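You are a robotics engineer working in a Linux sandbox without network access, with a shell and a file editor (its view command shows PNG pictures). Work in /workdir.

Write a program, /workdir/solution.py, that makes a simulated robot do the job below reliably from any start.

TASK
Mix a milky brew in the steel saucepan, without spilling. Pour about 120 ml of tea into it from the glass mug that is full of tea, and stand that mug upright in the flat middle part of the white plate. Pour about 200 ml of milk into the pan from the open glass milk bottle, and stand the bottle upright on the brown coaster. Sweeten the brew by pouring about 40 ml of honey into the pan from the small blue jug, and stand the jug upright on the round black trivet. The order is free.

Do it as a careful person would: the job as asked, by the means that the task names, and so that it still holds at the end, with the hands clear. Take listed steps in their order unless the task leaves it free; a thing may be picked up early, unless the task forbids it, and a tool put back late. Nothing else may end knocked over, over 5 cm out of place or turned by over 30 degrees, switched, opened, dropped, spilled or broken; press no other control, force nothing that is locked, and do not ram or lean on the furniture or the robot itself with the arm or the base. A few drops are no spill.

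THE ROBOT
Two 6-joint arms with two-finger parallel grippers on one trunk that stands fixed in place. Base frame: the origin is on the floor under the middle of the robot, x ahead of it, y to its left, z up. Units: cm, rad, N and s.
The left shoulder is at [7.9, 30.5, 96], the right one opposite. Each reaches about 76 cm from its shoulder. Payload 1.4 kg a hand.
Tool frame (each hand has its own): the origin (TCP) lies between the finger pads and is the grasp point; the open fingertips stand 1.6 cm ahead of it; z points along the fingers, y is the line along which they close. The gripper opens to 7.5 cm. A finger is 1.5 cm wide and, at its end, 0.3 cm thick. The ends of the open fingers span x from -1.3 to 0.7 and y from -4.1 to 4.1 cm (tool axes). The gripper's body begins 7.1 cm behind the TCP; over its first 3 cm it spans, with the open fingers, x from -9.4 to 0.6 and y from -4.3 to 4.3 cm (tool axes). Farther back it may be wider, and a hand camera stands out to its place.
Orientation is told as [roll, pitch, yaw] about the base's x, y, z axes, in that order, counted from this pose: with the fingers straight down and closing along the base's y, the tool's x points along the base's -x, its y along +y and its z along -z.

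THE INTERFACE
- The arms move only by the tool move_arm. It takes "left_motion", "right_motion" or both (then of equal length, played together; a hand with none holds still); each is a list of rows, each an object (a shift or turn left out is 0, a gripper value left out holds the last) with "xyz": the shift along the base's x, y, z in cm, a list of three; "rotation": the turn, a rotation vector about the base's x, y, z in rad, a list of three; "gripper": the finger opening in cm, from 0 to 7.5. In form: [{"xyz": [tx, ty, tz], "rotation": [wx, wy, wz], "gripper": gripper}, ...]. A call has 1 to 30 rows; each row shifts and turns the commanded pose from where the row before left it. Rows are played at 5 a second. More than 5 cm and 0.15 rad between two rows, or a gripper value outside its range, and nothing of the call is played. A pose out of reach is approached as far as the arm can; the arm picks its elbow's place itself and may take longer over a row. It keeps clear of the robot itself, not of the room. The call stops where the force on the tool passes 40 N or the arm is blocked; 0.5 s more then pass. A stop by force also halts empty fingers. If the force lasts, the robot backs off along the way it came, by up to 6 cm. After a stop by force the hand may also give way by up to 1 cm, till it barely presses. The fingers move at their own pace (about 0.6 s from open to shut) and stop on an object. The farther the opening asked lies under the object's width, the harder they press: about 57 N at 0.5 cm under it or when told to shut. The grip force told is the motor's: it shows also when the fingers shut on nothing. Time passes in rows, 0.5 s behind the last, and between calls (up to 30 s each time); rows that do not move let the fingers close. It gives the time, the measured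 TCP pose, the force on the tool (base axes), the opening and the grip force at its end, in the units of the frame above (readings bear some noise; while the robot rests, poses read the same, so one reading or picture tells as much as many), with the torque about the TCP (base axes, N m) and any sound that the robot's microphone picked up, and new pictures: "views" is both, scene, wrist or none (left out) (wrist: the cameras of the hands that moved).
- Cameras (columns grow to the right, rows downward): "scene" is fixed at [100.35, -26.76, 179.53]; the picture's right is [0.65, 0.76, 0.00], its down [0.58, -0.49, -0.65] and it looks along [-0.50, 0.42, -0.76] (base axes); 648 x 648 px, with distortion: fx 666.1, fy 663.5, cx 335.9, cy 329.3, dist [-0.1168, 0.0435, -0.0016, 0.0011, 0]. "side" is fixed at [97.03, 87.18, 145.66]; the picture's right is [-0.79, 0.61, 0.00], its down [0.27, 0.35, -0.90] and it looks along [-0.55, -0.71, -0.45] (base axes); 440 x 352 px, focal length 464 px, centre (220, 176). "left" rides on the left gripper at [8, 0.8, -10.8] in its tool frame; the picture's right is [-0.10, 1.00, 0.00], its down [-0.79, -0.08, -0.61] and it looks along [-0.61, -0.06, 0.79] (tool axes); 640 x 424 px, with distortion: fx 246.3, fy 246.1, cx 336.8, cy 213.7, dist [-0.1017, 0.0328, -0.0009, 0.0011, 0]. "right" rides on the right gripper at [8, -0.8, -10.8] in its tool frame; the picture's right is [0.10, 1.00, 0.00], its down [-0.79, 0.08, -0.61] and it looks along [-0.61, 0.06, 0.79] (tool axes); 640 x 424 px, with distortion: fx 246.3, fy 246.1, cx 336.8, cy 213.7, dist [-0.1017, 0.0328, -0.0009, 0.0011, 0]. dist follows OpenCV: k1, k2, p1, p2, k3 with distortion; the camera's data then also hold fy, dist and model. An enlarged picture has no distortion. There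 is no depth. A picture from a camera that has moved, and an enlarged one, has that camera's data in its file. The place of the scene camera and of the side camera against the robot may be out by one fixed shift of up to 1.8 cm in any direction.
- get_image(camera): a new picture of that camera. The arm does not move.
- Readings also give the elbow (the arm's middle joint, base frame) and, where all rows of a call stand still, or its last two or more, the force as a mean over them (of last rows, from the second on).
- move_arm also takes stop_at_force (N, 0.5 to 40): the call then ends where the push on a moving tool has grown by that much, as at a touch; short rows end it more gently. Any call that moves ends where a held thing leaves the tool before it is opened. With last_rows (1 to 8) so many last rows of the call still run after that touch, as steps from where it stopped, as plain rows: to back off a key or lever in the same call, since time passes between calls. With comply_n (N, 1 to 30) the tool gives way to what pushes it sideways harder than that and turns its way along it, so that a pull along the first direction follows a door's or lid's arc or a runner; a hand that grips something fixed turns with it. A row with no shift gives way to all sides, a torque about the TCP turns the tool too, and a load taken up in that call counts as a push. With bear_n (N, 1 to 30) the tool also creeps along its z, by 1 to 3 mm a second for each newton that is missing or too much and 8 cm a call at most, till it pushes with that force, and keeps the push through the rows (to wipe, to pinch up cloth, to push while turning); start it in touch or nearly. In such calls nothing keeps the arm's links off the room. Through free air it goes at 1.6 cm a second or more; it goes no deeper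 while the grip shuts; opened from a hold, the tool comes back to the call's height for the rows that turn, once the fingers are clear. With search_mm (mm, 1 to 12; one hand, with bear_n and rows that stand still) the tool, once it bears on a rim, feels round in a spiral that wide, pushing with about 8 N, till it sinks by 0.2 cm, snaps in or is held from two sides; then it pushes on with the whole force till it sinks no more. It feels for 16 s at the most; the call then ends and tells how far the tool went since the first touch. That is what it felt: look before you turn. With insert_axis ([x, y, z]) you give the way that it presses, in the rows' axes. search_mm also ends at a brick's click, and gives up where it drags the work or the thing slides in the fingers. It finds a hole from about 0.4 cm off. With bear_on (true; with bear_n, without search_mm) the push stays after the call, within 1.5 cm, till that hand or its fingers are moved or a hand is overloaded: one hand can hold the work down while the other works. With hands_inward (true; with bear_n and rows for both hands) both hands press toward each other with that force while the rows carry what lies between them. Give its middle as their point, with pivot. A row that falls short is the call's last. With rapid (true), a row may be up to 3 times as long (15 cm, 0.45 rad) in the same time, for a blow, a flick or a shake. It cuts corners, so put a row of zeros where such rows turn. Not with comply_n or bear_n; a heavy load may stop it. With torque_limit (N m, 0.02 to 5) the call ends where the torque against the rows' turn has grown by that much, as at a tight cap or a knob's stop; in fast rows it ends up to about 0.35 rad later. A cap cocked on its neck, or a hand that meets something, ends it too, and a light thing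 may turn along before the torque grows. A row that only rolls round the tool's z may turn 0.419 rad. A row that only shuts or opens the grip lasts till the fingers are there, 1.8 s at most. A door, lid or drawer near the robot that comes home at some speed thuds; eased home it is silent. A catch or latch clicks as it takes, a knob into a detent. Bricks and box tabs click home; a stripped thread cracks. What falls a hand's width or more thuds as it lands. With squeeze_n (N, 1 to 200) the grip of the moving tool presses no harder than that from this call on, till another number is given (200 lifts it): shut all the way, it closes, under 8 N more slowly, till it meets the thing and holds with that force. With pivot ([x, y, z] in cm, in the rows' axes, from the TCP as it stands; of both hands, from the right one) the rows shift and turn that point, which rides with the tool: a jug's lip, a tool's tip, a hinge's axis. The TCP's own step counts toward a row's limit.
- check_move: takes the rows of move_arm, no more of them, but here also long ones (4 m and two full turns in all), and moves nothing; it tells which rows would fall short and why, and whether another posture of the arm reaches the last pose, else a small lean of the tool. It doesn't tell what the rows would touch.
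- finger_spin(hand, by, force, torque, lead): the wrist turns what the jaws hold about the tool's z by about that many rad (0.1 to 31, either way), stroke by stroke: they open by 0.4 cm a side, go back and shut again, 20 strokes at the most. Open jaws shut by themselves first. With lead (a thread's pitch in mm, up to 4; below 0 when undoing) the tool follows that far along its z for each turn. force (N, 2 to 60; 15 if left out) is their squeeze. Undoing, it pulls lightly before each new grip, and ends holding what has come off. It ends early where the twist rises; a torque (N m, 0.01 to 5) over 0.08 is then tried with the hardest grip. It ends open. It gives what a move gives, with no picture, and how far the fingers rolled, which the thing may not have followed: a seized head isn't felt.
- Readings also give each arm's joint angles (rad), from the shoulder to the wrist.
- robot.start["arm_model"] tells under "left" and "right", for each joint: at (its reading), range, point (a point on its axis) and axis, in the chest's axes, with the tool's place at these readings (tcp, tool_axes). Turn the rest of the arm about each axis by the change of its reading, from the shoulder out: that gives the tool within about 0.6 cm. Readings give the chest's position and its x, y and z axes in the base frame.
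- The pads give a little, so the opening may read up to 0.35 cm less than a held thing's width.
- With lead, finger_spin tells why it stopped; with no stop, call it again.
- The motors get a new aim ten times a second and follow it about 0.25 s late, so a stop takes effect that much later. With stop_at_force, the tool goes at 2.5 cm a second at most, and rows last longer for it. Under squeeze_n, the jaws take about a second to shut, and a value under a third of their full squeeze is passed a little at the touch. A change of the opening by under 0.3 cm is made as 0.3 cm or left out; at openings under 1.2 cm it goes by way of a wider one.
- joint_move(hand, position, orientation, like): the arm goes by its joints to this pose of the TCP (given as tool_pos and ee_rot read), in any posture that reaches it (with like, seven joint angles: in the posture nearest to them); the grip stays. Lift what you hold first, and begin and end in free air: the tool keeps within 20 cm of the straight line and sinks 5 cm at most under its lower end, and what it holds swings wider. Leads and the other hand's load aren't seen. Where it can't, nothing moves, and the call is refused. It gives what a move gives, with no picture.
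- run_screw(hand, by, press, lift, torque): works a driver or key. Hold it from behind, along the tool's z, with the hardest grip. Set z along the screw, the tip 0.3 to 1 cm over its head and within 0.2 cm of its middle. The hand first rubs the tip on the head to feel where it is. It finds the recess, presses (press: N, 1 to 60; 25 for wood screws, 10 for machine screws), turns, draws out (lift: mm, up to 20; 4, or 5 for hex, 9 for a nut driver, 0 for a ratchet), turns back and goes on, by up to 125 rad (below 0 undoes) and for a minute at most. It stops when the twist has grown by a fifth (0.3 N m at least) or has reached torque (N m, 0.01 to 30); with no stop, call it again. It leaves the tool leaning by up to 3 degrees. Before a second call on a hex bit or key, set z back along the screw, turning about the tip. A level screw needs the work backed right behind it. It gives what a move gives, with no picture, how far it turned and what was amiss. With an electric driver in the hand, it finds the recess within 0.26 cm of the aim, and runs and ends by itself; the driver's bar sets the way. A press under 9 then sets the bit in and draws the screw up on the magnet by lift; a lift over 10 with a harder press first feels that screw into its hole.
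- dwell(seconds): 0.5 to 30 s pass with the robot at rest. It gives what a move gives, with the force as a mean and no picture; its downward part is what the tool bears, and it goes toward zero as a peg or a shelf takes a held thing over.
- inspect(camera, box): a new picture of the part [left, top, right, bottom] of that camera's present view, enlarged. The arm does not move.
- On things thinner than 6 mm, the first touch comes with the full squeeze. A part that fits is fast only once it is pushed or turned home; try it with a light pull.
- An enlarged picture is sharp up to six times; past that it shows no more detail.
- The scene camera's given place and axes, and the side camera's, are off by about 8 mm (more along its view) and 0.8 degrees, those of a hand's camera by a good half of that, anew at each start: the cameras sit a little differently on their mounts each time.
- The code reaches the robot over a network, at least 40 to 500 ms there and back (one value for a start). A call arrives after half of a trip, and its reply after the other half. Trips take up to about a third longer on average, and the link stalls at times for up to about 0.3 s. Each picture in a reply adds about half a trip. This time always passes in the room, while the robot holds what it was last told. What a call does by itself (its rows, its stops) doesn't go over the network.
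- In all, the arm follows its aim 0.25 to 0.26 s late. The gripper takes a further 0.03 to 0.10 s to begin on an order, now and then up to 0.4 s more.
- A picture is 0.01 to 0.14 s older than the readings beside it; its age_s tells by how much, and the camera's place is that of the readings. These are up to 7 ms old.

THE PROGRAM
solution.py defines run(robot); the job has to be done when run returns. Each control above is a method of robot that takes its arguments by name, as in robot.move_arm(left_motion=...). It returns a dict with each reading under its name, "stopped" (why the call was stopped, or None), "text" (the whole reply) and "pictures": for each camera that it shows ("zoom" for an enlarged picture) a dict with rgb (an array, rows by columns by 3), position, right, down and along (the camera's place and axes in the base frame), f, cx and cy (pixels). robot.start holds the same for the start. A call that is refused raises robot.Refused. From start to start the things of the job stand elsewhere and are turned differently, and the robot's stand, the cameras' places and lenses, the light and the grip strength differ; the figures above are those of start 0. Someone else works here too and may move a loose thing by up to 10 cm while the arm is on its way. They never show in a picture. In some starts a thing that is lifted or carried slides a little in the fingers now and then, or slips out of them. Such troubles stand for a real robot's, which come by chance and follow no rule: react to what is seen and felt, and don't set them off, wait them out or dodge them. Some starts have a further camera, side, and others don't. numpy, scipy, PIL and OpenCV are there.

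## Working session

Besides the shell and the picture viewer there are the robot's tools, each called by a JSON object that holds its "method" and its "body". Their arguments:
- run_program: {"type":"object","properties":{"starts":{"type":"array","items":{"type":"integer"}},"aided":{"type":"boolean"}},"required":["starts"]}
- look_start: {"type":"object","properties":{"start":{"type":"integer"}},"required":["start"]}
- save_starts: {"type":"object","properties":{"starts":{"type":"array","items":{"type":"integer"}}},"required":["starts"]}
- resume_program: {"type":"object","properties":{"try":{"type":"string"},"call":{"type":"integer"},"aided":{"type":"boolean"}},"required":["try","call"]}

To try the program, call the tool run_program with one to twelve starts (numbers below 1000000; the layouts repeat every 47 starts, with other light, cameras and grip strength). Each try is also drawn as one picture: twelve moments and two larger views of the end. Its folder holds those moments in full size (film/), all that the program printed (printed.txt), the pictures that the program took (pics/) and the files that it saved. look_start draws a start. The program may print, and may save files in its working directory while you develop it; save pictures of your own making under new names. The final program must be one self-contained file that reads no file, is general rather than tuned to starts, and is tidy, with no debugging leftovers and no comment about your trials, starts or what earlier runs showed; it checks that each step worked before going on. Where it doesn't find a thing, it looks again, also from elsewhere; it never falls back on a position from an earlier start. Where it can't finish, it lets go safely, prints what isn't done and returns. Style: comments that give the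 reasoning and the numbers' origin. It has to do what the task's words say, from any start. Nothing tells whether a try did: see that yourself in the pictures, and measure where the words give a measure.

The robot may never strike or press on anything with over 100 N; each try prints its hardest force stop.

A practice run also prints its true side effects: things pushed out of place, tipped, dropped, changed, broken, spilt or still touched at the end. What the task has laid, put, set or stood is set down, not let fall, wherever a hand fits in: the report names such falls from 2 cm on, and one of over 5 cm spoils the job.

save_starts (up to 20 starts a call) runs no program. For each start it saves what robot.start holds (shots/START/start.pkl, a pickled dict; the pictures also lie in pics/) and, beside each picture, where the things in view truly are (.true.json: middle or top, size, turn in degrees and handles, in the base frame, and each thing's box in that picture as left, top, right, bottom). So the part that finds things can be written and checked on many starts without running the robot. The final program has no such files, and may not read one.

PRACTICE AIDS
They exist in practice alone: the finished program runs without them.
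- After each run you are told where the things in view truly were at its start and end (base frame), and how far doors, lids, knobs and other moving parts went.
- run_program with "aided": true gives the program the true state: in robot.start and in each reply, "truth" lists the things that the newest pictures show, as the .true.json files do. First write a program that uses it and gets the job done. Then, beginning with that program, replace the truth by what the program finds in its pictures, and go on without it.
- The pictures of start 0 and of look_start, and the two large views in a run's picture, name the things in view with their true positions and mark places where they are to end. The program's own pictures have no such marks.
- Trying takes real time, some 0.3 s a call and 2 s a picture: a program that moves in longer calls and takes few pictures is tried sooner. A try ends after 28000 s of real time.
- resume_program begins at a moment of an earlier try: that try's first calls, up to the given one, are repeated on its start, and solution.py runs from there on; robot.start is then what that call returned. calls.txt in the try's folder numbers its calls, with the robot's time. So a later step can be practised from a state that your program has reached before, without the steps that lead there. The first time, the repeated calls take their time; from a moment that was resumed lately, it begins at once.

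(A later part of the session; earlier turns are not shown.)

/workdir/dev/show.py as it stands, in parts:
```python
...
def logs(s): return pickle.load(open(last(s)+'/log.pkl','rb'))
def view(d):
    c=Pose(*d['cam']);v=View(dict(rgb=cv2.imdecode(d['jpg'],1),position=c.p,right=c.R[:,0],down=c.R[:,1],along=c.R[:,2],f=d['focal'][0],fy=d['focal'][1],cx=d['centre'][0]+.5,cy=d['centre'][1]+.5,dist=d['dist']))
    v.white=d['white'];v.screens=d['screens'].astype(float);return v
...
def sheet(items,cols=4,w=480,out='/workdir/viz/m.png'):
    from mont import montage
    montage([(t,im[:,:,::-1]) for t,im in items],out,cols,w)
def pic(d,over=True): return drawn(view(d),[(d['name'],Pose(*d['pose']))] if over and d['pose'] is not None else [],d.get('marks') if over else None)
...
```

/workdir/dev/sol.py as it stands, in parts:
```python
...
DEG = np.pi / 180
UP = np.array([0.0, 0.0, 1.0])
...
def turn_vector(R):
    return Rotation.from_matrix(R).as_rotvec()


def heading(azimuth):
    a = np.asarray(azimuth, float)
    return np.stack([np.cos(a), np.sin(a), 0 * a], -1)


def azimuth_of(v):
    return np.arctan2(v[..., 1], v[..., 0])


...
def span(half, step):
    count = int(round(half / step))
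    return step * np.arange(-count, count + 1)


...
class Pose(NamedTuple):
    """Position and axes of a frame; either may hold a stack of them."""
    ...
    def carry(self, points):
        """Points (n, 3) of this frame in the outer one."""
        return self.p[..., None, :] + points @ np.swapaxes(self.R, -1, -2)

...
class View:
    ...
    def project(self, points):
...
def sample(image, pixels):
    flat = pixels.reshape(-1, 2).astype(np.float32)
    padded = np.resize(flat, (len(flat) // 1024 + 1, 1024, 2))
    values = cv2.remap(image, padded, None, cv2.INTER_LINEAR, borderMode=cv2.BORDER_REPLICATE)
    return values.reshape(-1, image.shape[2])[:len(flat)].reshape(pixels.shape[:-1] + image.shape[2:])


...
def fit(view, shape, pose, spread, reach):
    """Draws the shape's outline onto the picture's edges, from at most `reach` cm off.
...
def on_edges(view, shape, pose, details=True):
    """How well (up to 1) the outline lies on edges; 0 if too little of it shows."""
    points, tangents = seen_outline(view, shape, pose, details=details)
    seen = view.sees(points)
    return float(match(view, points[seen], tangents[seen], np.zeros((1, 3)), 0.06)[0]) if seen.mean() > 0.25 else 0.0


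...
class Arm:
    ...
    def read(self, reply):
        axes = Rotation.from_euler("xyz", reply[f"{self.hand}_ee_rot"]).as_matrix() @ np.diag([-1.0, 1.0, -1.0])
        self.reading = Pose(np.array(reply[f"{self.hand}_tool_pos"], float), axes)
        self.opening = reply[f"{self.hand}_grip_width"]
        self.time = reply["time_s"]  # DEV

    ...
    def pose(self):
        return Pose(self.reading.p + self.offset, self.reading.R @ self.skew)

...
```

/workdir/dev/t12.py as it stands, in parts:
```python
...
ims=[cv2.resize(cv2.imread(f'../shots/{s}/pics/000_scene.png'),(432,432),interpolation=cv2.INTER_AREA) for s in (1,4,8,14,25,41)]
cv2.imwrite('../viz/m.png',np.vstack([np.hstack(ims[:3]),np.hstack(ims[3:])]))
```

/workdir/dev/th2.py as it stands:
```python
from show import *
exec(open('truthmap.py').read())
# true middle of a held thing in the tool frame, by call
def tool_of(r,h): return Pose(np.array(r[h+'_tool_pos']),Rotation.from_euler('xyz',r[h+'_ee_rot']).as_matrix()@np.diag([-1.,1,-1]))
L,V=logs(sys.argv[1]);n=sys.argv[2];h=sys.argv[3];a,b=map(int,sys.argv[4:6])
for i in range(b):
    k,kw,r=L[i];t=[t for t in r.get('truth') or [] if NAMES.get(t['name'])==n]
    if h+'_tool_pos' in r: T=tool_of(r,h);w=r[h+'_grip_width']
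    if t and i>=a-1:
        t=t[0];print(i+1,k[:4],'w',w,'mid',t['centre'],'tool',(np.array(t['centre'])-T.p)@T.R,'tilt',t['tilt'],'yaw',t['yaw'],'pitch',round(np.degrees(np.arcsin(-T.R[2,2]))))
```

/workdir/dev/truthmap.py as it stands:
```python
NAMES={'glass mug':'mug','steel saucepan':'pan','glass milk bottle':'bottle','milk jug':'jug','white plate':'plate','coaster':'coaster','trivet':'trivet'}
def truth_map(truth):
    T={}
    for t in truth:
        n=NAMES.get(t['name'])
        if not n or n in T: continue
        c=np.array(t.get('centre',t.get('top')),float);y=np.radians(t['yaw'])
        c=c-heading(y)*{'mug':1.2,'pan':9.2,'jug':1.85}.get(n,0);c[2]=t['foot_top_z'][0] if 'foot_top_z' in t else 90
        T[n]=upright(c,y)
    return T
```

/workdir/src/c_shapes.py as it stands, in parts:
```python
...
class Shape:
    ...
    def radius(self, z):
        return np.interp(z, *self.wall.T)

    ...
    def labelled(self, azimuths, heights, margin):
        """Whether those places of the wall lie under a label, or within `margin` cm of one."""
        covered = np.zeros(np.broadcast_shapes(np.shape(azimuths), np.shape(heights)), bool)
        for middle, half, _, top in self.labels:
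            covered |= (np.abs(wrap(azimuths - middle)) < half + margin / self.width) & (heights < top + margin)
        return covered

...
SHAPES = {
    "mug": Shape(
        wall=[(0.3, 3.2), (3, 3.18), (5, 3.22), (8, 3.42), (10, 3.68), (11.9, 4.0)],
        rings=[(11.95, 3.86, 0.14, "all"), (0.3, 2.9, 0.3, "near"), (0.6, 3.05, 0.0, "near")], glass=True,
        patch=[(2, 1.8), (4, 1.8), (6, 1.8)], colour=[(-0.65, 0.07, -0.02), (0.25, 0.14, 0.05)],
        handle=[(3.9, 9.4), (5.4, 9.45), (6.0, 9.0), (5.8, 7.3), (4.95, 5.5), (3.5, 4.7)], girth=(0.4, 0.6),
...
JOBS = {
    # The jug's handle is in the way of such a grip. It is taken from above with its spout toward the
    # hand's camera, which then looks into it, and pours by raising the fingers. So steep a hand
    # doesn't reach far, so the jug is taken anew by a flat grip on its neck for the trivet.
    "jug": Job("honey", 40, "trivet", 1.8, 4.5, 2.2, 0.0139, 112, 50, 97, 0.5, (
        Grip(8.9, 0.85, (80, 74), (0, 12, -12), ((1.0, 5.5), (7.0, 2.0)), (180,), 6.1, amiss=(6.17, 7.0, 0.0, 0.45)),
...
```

View /workdir/viz/m.png

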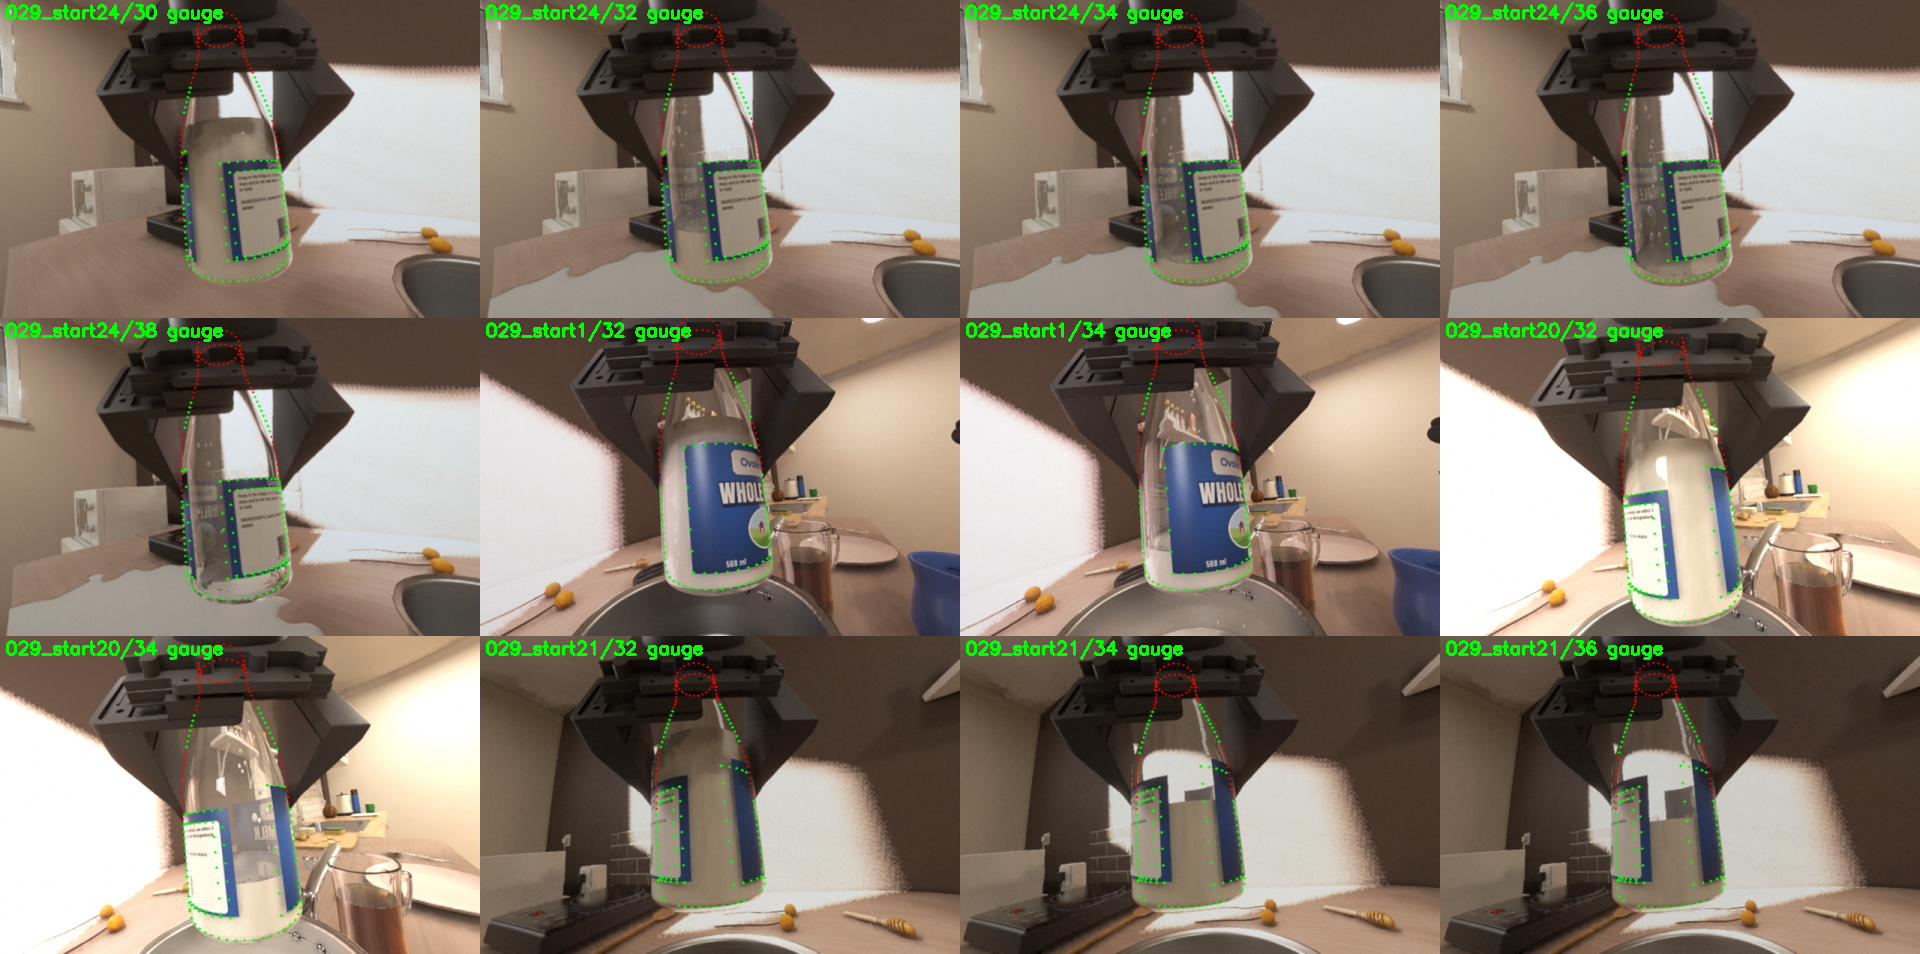

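```bash
cd /workdir/dev; export OMP_NUM_THREADS=1 OPENBLAS_NUM_THREADS=1; cat > t32.py <<'E'
from show import *
sh=SHAPES['bottle']
def strip(v,pose,az0,levels=np.arange(0.8,12.5,0.04)):
    az=az0+span(66*DEG,1.5*DEG);outward=heading(az)*(sh.radius(levels)-0.25)[:,None,None]
    heights=levels[:,None]-outward@pose.R[2]/pose.R[2,2]
    return sample(v.rgb,v.project(pose.carry(outward+heights[...,None]*UP)))[::-1],sh.labelled(az,heights,0.0)[::-1]
rows=[]
for s in eval(sys.argv[1]):
    L,V=logs(f'029_start{s}');G=[d for d in V if d['tag']=='gauge' and d['name']=='bottle'];ims=[];ref=None
    for d in G[:4]:
        v=view(d);p=Pose(*d['pose'])
        p2,_=fit(v,sh,p,[0.2]*3+[0.01,0.01,0.12],0.5)
        print(s,(p2.p-p.p)@p.R,turn_vector(p.R.T@p2.R)/DEG,round(on_edges(v,sh,p),2),round(on_edges(v,sh,p2),2))
        az0=azimuth_of((v.eye-p2.p)@p2.R);im,m=strip(v,p2,az0);im=im.copy()
        t=np.log(cv2.GaussianBlur(im,(0,0),1.5).astype(float)+15)
        e=cv2.Canny(m.astype(np.uint8)*255,1,2)>0;im[e]=(0,255,0);ims.append(im)
        if ref is None: ref=t
        else: ims.append(np.repeat(np.clip(np.linalg.norm(t-ref,axis=-1)/0.4*255,0,255).astype(np.uint8)[...,None],3,-1))
    im=np.hstack(ims[:5]);im=np.pad(im,((0,4),(0,89*5+10-im.shape[1]),(0,0)));cv2.putText(im,str(s),(2,14),0,0.5,(255,0,0),2);rows.append(im)
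im=np.vstack([np.hstack(rows[i:i+4]) for i in range(0,len(rows),4)]);cv2.imwrite('../viz/m.png',im[:,:,::-1])
E
python3 t32.py "[1,8,12,14,15,16,20,21,22,23,24,27]"
```

```text
1 [ 0.05 -0.13  0.02] [-0.05 -0.07  0.56] 0.44 0.45
1 [ 0.09 -0.16  0.03] [-0.23 -0.07  0.99] 0.41 0.46
8 [ 0.15 -0.02 -0.02] [ 0.21 -0.14 -0.48] 0.34 0.46
8 [ 0.14 -0.03 -0.02] [ 0.15 -0.17 -0.43] 0.36 0.45
8 [-0.01 -0.07 -0.01] [ 0.07 -0.04 -1.  ] 0.36 0.37
12 [-0.19  0.01 -0.03] [ 0.21  0.16 -0.72] 0.29 0.47
12 [-0.15  0.06 -0.02] [ 0.15  0.07 -0.56] 0.27 0.45
14 [ 0.   -0.22  0.06] [-0.2   0.08  1.05] 0.32 0.38
14 [ 0.09 -0.4   0.03] [-0.38  0.05  0.48] 0.25 0.4
14 [ 0.11 -0.38  0.08] [-0.61  0.28 -1.88] 0.26 0.42
15 [-0.02 -0.26 -0.04] [0.15 0.08 1.78] 0.33 0.47
15 [-0.03 -0.21 -0.09] [0.24 0.13 2.02] 0.32 0.46
16 [ 0.04 -0.12 -0.02] [-0.57  0.19  1.85] 0.43 0.53
16 [-0.04 -0.03 -0.02] [-0.38  0.3   2.3 ] 0.42 0.49
16 [ 0.   -0.08 -0.  ] [-0.34  0.13  2.03] 0.41 0.48
20 [ 0.07  0.01 -0.02] [-0.29 -0.34  5.56] 0.38 0.5
20 [ 0.05  0.03 -0.02] [-0.76 -0.68  6.27] 0.36 0.48
21 [-0.31 -0.19 -0.01] [-0.18  0.63 11.56] 0.33 0.5
21 [-0.27 -0.23 -0.02] [-0.16  0.52 11.38] 0.33 0.47
21 [-0.24 -0.16 -0.  ] [-0.12  0.48 11.3 ] 0.35 0.47
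22 [ 0.09 -0.14 -0.01] [-0.45 -0.16 -0.63] 0.35 0.41
22 [-0.03 -0.15 -0.04] [-0.55 -0.16  3.59] 0.27 0.42
22 [-0.04 -0.15 -0.02] [-0.39 -0.26  3.79] 0.27 0.42
23 [ 0.08  0.07 -0.01] [0.04 0.04 0.48] 0.43 0.48
23 [0.05 0.07 0.  ] [ 0.06 -0.09  0.34] 0.46 0.47
23 [0.05 0.06 0.01] [ 0.02 -0.09  0.29] 0.44 0.46
24 [-0.17 -0.11 -0.01] [-0.01  0.17  0.56] 0.34 0.47
24 [-0.22 -0.05 -0.02] [0.1  0.22 0.69] 0.33 0.46
24 [-0.25 -0.01 -0.02] [0.14 0.25 0.7 ] 0.34 0.46
24 [-0.25  0.02 -0.03] [0.19 0.19 0.62] 0.34 0.44
27 [ 0.02  0.05 -0.04] [-0.24 -0.39 -0.48] 0.33 0.36
27 [ 0.08  0.06 -0.05] [-0.21 -0.32 -0.38] 0.3 0.37
27 [ 0.05  0.07 -0.05] [-0.21 -0.37 -0.53] 0.31 0.37
```

View /workdir/viz/m.png

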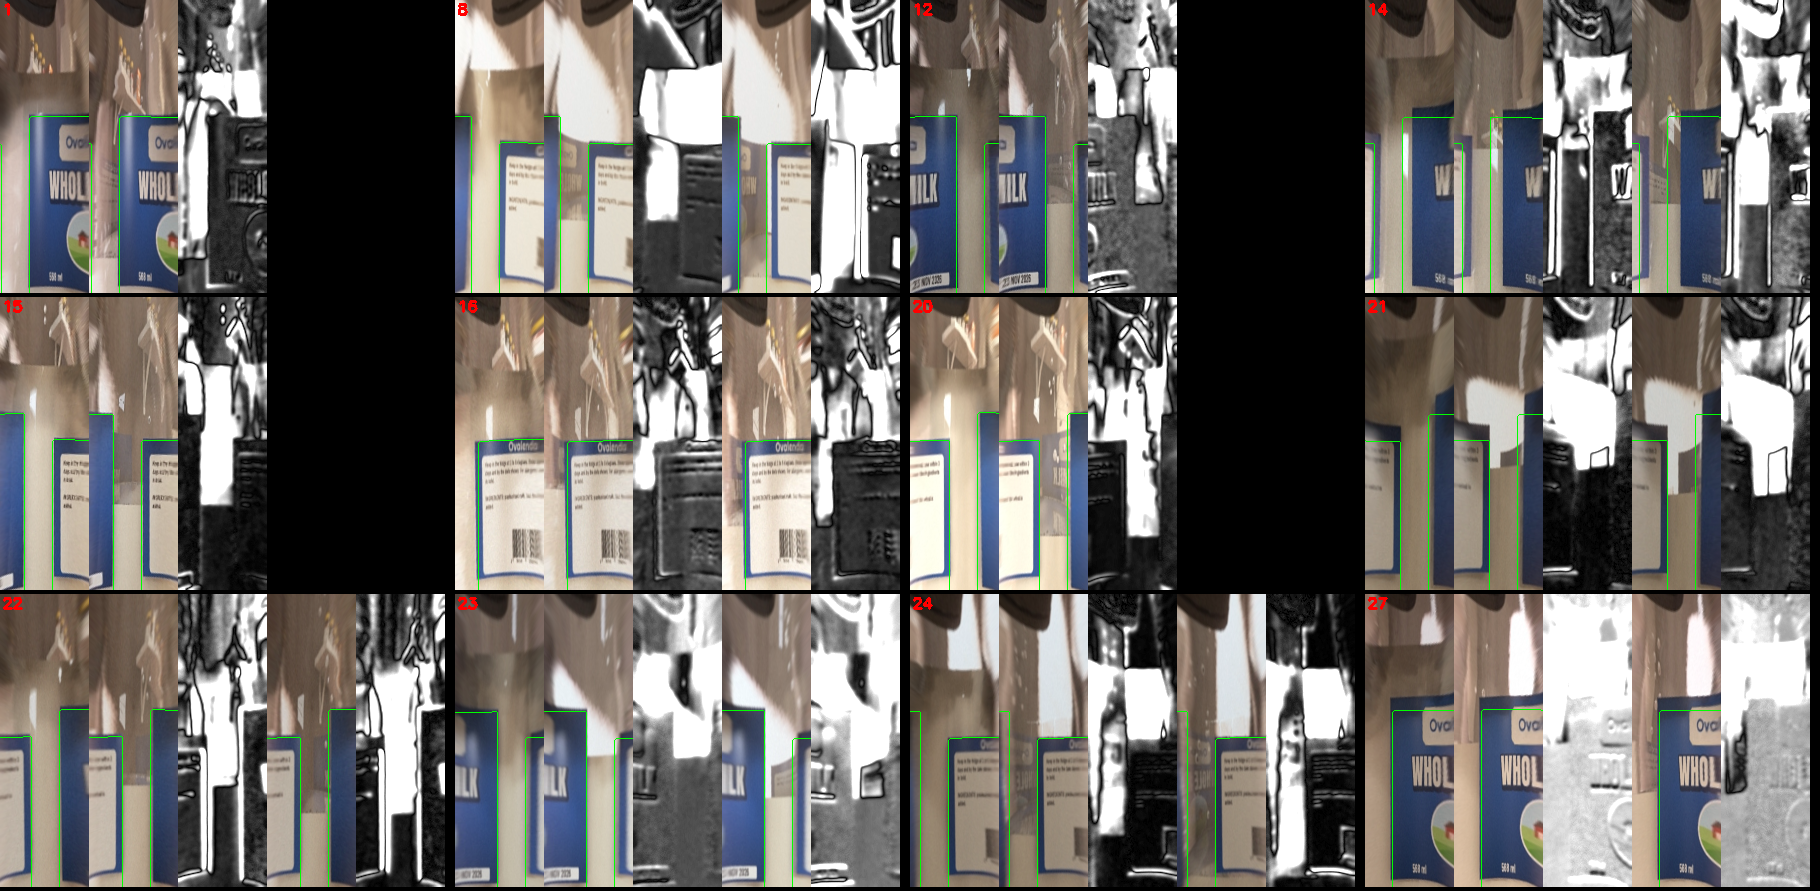

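```bash
cd /workdir/dev; export OMP_NUM_THREADS=1 OPENBLAS_NUM_THREADS=1; python3 - <<'E'
from show import *
items=[]
for s in (27,21,14):
    L,V=logs(f'029_start{s}');H=[i for i,d in enumerate(V) if d['name']=='bottle' and d['tag'] in('aim','home','gauge')]
    items+=[(f"{s}/{i} {V[i]['tag']}",pic(V[i])) for i in (H[0],H[3],H[6],H[7])]
sheet(items,4,480)
E
for s in 27 21 14 23; do grep -v '^   #' ../runs/029_start$s/out.txt | grep -E "^(aim|home|hand left)" | head -8|cut -c1-100; python3 th2.py 029_start$s bottle left 1 120 | grep -E "w (6|7\.[01])" | head -1; done
```

```text
hand left [-2.61 -2.53  2.05] [-2.97  2.01  0.17] [-11.4    1.91   3.63]
aim [-1.15  0.09  0.96] [ 0.43 -5.94] -1.070700667879949 0.66
home [ 0.14 -0.23  0.04] [0.05 0.22] 0.58
home [-0.1   0.01  0.14] [0.35 0.6 ] 0.53
home [-0.07 -0.59 -0.11] [-0.17  0.79] 0.58
home [ 0.13 -0.31  0.05] [-0.18  0.87] 0.55
home [ 0.03 -0.1  -0.03] [-0.16  0.48] 0.58
home [0.   0.25 0.09] [0.22 0.28] 0.47
75 move w 7.0 mid [56.8, 57.9, 99.4] tool [-2.68  0.45 -0.95] tilt 1 yaw 27.0 pitch 27
hand left [ 1.19  2.05 -0.35] [ 1.48 -0.05 -0.13] [-13.19   2.34   3.62]
aim [ 1.77 -0.18  1.3 ] [ 0.86 -1.13] -9.043921651877053 0.65
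home [-0.55  0.16 -0.38] [ 0.   -0.06] 0.7
home [-0.49  0.36  0.19] [-0.15 -0.23] 0.65
home [-0.17  0.38  0.  ] [-0.44 -0.41] 0.57
home [-0.07  0.3  -0.23] [-0.7  -0.66] 0.49
home [ 0.12  0.11 -0.39] [ 0.11 -0.2 ] 0.46
home [-0.25  0.09 -0.67] [ 0.22 -0.23] 0.48
75 move w 6.98 mid [67.6, 42.4, 99.4] tool [-1.51 -0.03 -0.51] tilt 0 yaw -23.0 pitch 21
hand left [-1.95  0.74  1.25] [-0.3   0.43 -0.05] [-12.64   2.93   3.92]
aim [ 0.03 -0.81  0.05] [-2.03  1.31] -10.819268054442567 0.65
home [ 0.06 -0.24  0.3 ] [-0.05 -0.19] 0.65
home [-0.08  0.07  0.26] [ 0.23 -0.24] 0.62
home [-0.24  0.26 -0.22] [-0.03 -0.31] 0.64
home [0.02 0.07 0.19] [ 0.13 -0.06] 0.57
home [ 0.01  0.1  -0.01] [ 0.27 -0.41] 0.52
home [-0.05  0.   -0.18] [ 0.17 -0.04] 0.56
69 move w 6.99 mid [59.8, 48.2, 99.4] tool [-2.1   0.04 -0.85] tilt 0 yaw -50.0 pitch 19
hand left [-0.12 -0.17  1.48] [-0.59  1.39 -0.17] [-12.3    2.44   3.76]
aim [-0.09  0.31 -0.29] [1.61 0.53] -0.18890980108427197 0.51
home [-0.06  0.22  0.01] [-0.07 -0.11] 0.53
home [ 0.05  0.04 -0.06] [0.14 0.57] 0.49
home [-0.08 -0.15 -0.05] [-0.12  0.09] 0.53
home [ 0.02 -0.19 -0.03] [0.05 0.13] 0.55
home [-0.07 -0.1   0.02] [-0.01  0.08] 0.54
home [-0.01  0.01 -0.02] [0.23 0.11] 0.52
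61 move w 6.95 mid [54.2, 26.9, 99.4] tool [-2.28  0.2  -1.04] tilt 0 yaw -137.0 pitch 24Traceback (most recent call last):
  File "/workdir/dev/th2.py", line 7, in <module>
    k,kw,r=L[i];t=[t for t in r.get('truth') or [] if NAMES.get(t['name'])==n]
           ~^^^
IndexError: list index out of range
```

View /workdir/viz/m.png

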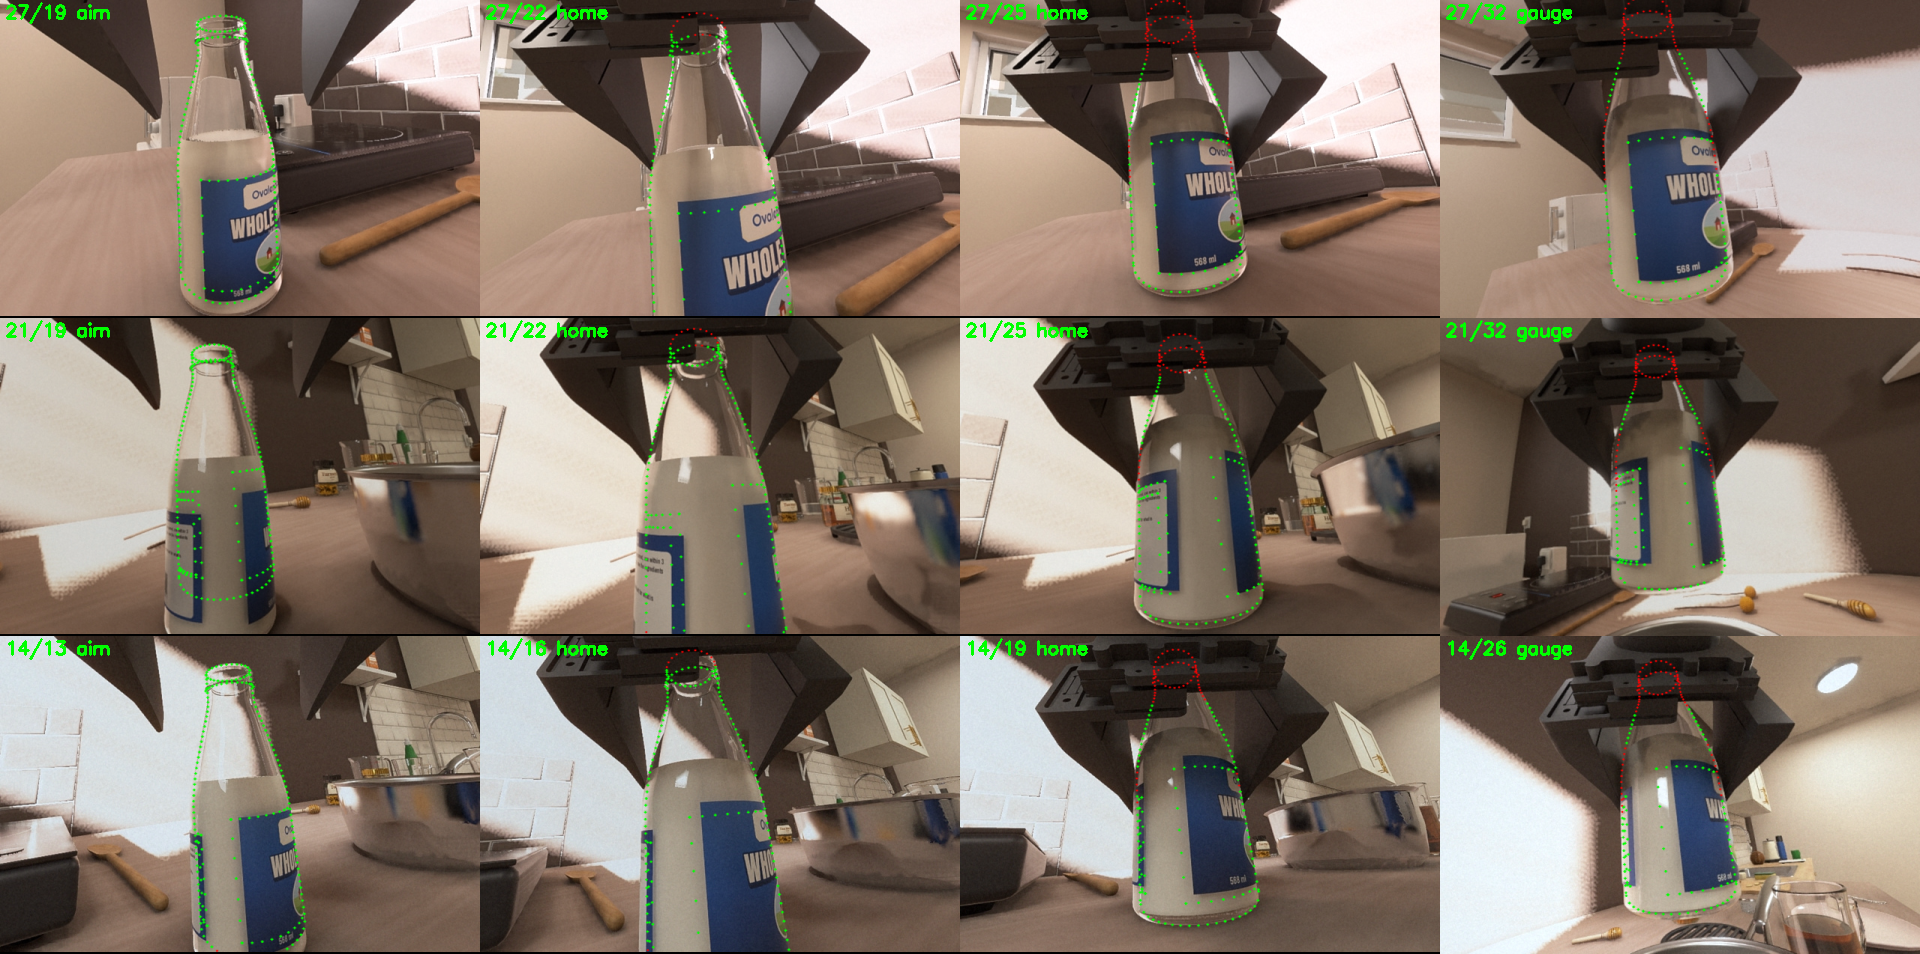

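```bash
cd /workdir/dev; export OMP_NUM_THREADS=1 OPENBLAS_NUM_THREADS=1; cat > t33.py <<'E'
from show import *
exec(open('truthmap.py').read())
def tool_of(r,h): return Pose(np.array(r[h+'_tool_pos']),Rotation.from_euler('xyz',r[h+'_ee_rot']).as_matrix()@np.diag([-1.,1,-1]))
# calls around each release of a vessel
n=sys.argv[2];mat=JOBS[n].mat
for s in sys.argv[1].split(','):
    L,V=logs(s);names={d['call']:d['name'] for d in V if d['tag']=='hold'};cur=None
    for i,(k,kw,r) in enumerate(L):
        cur=names.get(i+1,cur)
        if k=='move_arm' and cur==n:
            h='left' if 'left_motion' in kw else 'right'
            if kw[h+'_motion'][0].get('gripper')==7.5:
                print(s)
                for j in range(i-int(sys.argv[3]),i+2):
                    if L[j][0]!='move_arm': continue
                    r=L[j][2];T=tool_of(r,h);tt={NAMES.get(t['name']):t for t in (r.get('truth') or []) if 'centre' in t}
                    b=tt.get(n,{});print('  ',j+1,'n',len(L[j][1][h+'_motion']),T.p,f"p{np.degrees(np.arcsin(-T.R[2,2])):.1f} az{np.degrees(azimuth_of(T.R[:,2])):.0f}",'F',r[h+'_contact_force'],b.get('centre'),b.get('tilt'),tt.get(mat,{}).get('centre',[0,0])[:2])
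                cur=None
E
python3 t33.py 029_start20,029_start22,029_start1,029_start14 bottle 7
```

```text
029_start20
   107 n 5 [ 39.55  24.3  102.58] p32.1 az10 F [4.2, -0.9, -3.9] [40.0, 24.5, 104.1] 6 [40.7, 24.5]
   108 n 7 [39.2  24.44 99.6 ] p32.4 az10 F [0.2, 0.3, -2.2] [39.7, 24.6, 101.1] 6 [40.7, 24.5]
   109 n 4 [39.27 24.38 99.43] p32.2 az10 F [-0.7, 0.0, -3.0] [39.7, 24.6, 100.9] 6 [40.7, 24.5]
   110 n 10 [39.49 24.34 98.5 ] p31.1 az10 F [-2.0, 3.0, 1.2] [40.0, 24.5, 100.1] 4 [41.3, 24.5]
   111 n 5 [39.55 24.41 98.52] p30.9 az10 F [1.4, -0.9, -0.3] [40.0, 24.5, 100.1] 4 [41.3, 24.5]
   112 n 4 [39.55 24.42 98.52] p30.9 az11 F [0.6, -0.1, -1.5] [40.1, 24.4, 100.1] 4 [41.4, 24.5]
   113 n 17 [ 30.7   22.68 104.9 ] p31.3 az11 F [0.1, -0.3, -1.4] [39.4, 24.3, 100.0] 0 [41.4, 24.5]
029_start22
   117 n 8 [40.51 50.95 99.39] p32.8 az6 F [-0.4, 0.3, -3.2] [40.2, 51.5, 101.5] 4 [41.0, 50.5]
   118 n 4 [40.52 50.84 99.04] p32.8 az6 F [-0.7, 0.2, -2.7] [40.2, 51.5, 101.1] 4 [41.0, 50.5]
   119 n 10 [40.58 50.84 97.94] p32.8 az6 F [-1.1, -0.3, 4.1] [40.2, 51.4, 100.1] 3 [41.2, 50.6]
   120 n 5 [40.57 50.86 97.97] p32.8 az6 F [-0.2, -1.0, 0.0] [40.3, 51.4, 100.1] 3 [41.3, 50.6]
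   121 n 4 [40.57 50.86 97.97] p32.8 az6 F [0.1, -0.8, -0.1] [40.2, 51.4, 100.1] 3 [41.3, 50.6]
   122 n 17 [ 31.82  49.9  104.59] p32.9 az6 F [1.4, 3.0, 1.3] [39.8, 51.3, 100.0] 0 [41.3, 50.6]
029_start1
   106 n 6 [ 39.93  28.04 101.25] p32.3 az-20 F [3.2, 1.8, -1.5] [40.2, 28.1, 103.4] 6 [40.3, 28.5]
   107 n 8 [39.79 27.99 98.36] p31.6 az-20 F [-0.7, 1.4, -2.7] [40.0, 28.0, 100.5] 6 [40.3, 28.5]
   108 n 4 [39.95 27.98 98.21] p31.6 az-20 F [-0.5, 1.4, -3.2] [40.2, 28.0, 100.4] 6 [40.3, 28.5]
   109 n 10 [40.49 28.02 97.74] p29.9 az-19 F [-1.1, 0.6, 4.7] [40.7, 28.0, 100.1] 4 [41.0, 28.4]
   110 n 6 [40.53 28.   97.79] p29.8 az-19 F [0.0, 0.7, 0.3] [40.7, 28.0, 100.1] 3 [41.0, 28.4]
   111 n 4 [40.53 28.02 97.79] p29.8 az-19 F [-0.8, -0.4, 0.4] [40.7, 27.9, 100.1] 3 [41.1, 28.4]
   112 n 17 [ 32.    30.78 104.18] p30.3 az-19 F [0.9, -2.4, -2.9] [40.3, 28.1, 100.0] 0 [41.1, 28.4]
029_start14
   107 n 5 [ 45.01  43.16 101.93] p19.4 az-9 F [2.4, 3.7, -3.9] [44.7, 43.3, 103.3] 2 [44.4, 43.6]
   108 n 7 [44.93 43.03 99.66] p18.8 az-9 F [-0.7, 1.3, -2.7] [44.6, 43.1, 101.1] 2 [44.4, 43.6]
   109 n 4 [44.84 43.   99.27] p19.1 az-8 F [0.2, 0.6, -2.3] [44.5, 43.0, 100.7] 2 [44.4, 43.6]
   110 n 10 [44.98 43.09 98.48] p18.2 az-8 F [-2.4, -0.4, 5.0] [44.7, 43.1, 100.1] 3 [44.7, 43.7]
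   111 n 6 [44.98 43.12 98.55] p18.0 az-8 F [0.8, 0.8, 1.7] [44.7, 43.1, 100.1] 3 [44.8, 43.7]
   112 n 4 [44.97 43.14 98.54] p18.0 az-8 F [-0.1, -0.3, 1.0] [45.2, 43.0, 100.0] 0 [44.8, 43.7]
   113 n 17 [ 36.25  44.58 105.31] p18.1 az-8 F [2.4, 2.1, 1.6] [45.2, 43.0, 100.0] 0 [44.8, 43.7]
```

```bash
cd /workdir; ls; ls dev src; wc -l src/*.py; cat dev/build.sh; cat dev/spy.py; cat dev/p11.py
```

```text
dev
pics
runs
shots
solution.py
src
start0
viz
dev:
build.sh
common.py
common3.py
ctx.sh
ed.py
gapstat.py
ht.py
key.py
keys.py
lib0.py
mk.sh
mkcal.py
mont.py
moves.py
o1.txt
o2.txt
old_f_robot.py
old_g_cook.py
p1.py
p10.py
p11.py
p12.py
p13.py
p13x.py
p2.py
p3.py
p4.py
p5.py
p6.py
p7.py
p8.py
p9.py
q.py
rect.py
show.py
sl.py
sol.py
sol_old.py
spy.py
src_027
src_028
t1.py
t10.py
t11.py
t12.py
t13.py
t14.py
t15.py
t16.py
t2.py
t20.py
t21.py
t22.py
t23.py
t24.py
t25.py
t26.py
t27.py
t28.py
t29.py
t3.py
t30.py
t31.py
t32.py
t33.py
t4.py
t5.py
t6.py
t7.py
t8.py
t9.py
th.py
th2.py
truthmap.py
vis0.py
z.py
zg.py
zj.py
zz.py

src:
a_head.py
b_arm.py
c_shapes.py
d_vision.py
d_x.py
e_plan.py
f_robot.py
g_cook.py
   108 src/a_head.py
   146 src/b_arm.py
   257 src/c_shapes.py
   346 src/d_vision.py
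    66 src/d_x.py
   319 src/e_plan.py
   341 src/f_robot.py
   451 src/g_cook.py
  2034 total
#!/bin/bash
cd /workdir/src; cat [a-g]_*.py > ../dev/sol.py; cat ../dev/sol.py "${@/#/../dev/}" > ../solution.py


# ---- development wrapper
import pickle, sys, traceback, time
WAIT={}
np.set_printoptions(precision=2, suppress=True, linewidth=220)
exec('''NAMES={'glass mug':'mug','steel saucepan':'pan','glass milk bottle':'bottle','milk jug':'jug','white plate':'plate','coaster':'coaster','trivet':'trivet'}''')
def truth_map(truth):
    T={}
    for t in truth or []:
        n=NAMES.get(t['name'])
        if not n or n in T: continue
        c=np.array(t.get('centre',t.get('top')),float);y=np.radians(t['yaw'])
        c=c-heading(y)*{'mug':1.2,'pan':9.2,'jug':1.85}.get(n,0);c[2]=t['foot_top_z'][0] if 'foot_top_z' in t else 90
        T[n]=upright(c,y)
    return T
LOG=[];OUT=[sys.stdout];VIEWS=[]
TR=[0]
def say(*a,**k):
    print(*[str(x)[:90] for x in a],file=OUT[0],**k);print(*a)
    TR[0]+=a[0]=='Trouble:'
    if TR[0]>=7 and a[0]=='Trouble:': raise RuntimeError('dev stop')
def jpg(rgb): return cv2.imencode('.jpg',rgb,[cv2.IMWRITE_JPEG_QUALITY,96,cv2.IMWRITE_JPEG_SAMPLING_FACTOR,cv2.IMWRITE_JPEG_SAMPLING_FACTOR_444])[1]
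def keep(tag,view,name=None,pose=None,**more):
    "log a view with a fitted pose"
    if not hasattr(view,'_jpg'): view._jpg=jpg(view.rgb)
    VIEWS.append(dict(tag=tag,call=len(LOG),jpg=view._jpg,cam=tuple(view.camera),focal=view.focal,centre=view.centre,dist=view.dist,white=view.white,
        screens=view.screens.astype(np.float32),name=name,pose=None if pose is None else tuple(pose),**more))
    return len(VIEWS)-1
class Spy:
    def __init__(s,robot): s._r=robot;s.start=robot.start;s.Refused=robot.Refused;s.truth=truth_map(robot.start.get('truth'));s.raw=robot.start.get('truth')
    def __getattr__(s,k):
        f=getattr(s._r,k)
        def g(**kw):
            if len(LOG)>760: raise RuntimeError('dev cap')
            t0=time.time();r=f(**kw);WAIT[k]=WAIT.get(k,0)+time.time()-t0;s.last=r;LOG.append((k,kw,{a:b for a,b in r.items() if a!='pictures'}))
            if r.get('truth'): s.truth.update(truth_map(r['truth']));s.raw=r['truth']
            if k=='move_arm':
                h='left' if 'left_motion' in kw else 'right'
                print(f"   #{len(LOG)} t={r['time_s']} {h} n={len(kw[h+'_motion'])}",np.array(r[h+'_tool_pos']),'F',np.array(r[h+'_contact_force']),'w',r[h+'_grip_width'],r[h+'_grasp_force'],r['stopped'] or '',
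                      *[f'{a}: {b}' for a,b in r.items() if not a.startswith(('left_','right_','chest')) and a not in('pictures','text','time_s','stopped','truth') and 'allow a turn' not in a])
            return r
        return g
_run=globals().get('run')
def run(robot):
    OUT[0]=sys.stdout;sys.stdout=open('out.txt','w')
    try: (globals().get('main') or _run)(Spy(robot))
    except Exception: traceback.print_exc(file=sys.stdout);print(traceback.format_exc(limit=-2)[-400:],file=OUT[0])
    print('wait',{k:round(v) for k,v in WAIT.items()},'cpu',round(time.process_time()))
    pickle.dump((LOG,VIEWS),open('log.pkl','wb'));sys.stdout.close();sys.stdout=OUT[0]
def main(robot):
    C=Cook(robot)
    _s=C.survey
    def survey():
        _s()
        if robot.truth and not hasattr(C,'told'):
            C.told=1
            for n,p in C.things.items(): print('map',n,p.p-robot.truth[n].p,round(wrap(azimuth_of(p.R[:,0])-azimuth_of(robot.truth[n].R[:,0]))/DEG))
    C.survey=survey
    C.work()
    say('t',round(max(a.time for a in C.arms.values())),'calls',len(LOG))
```

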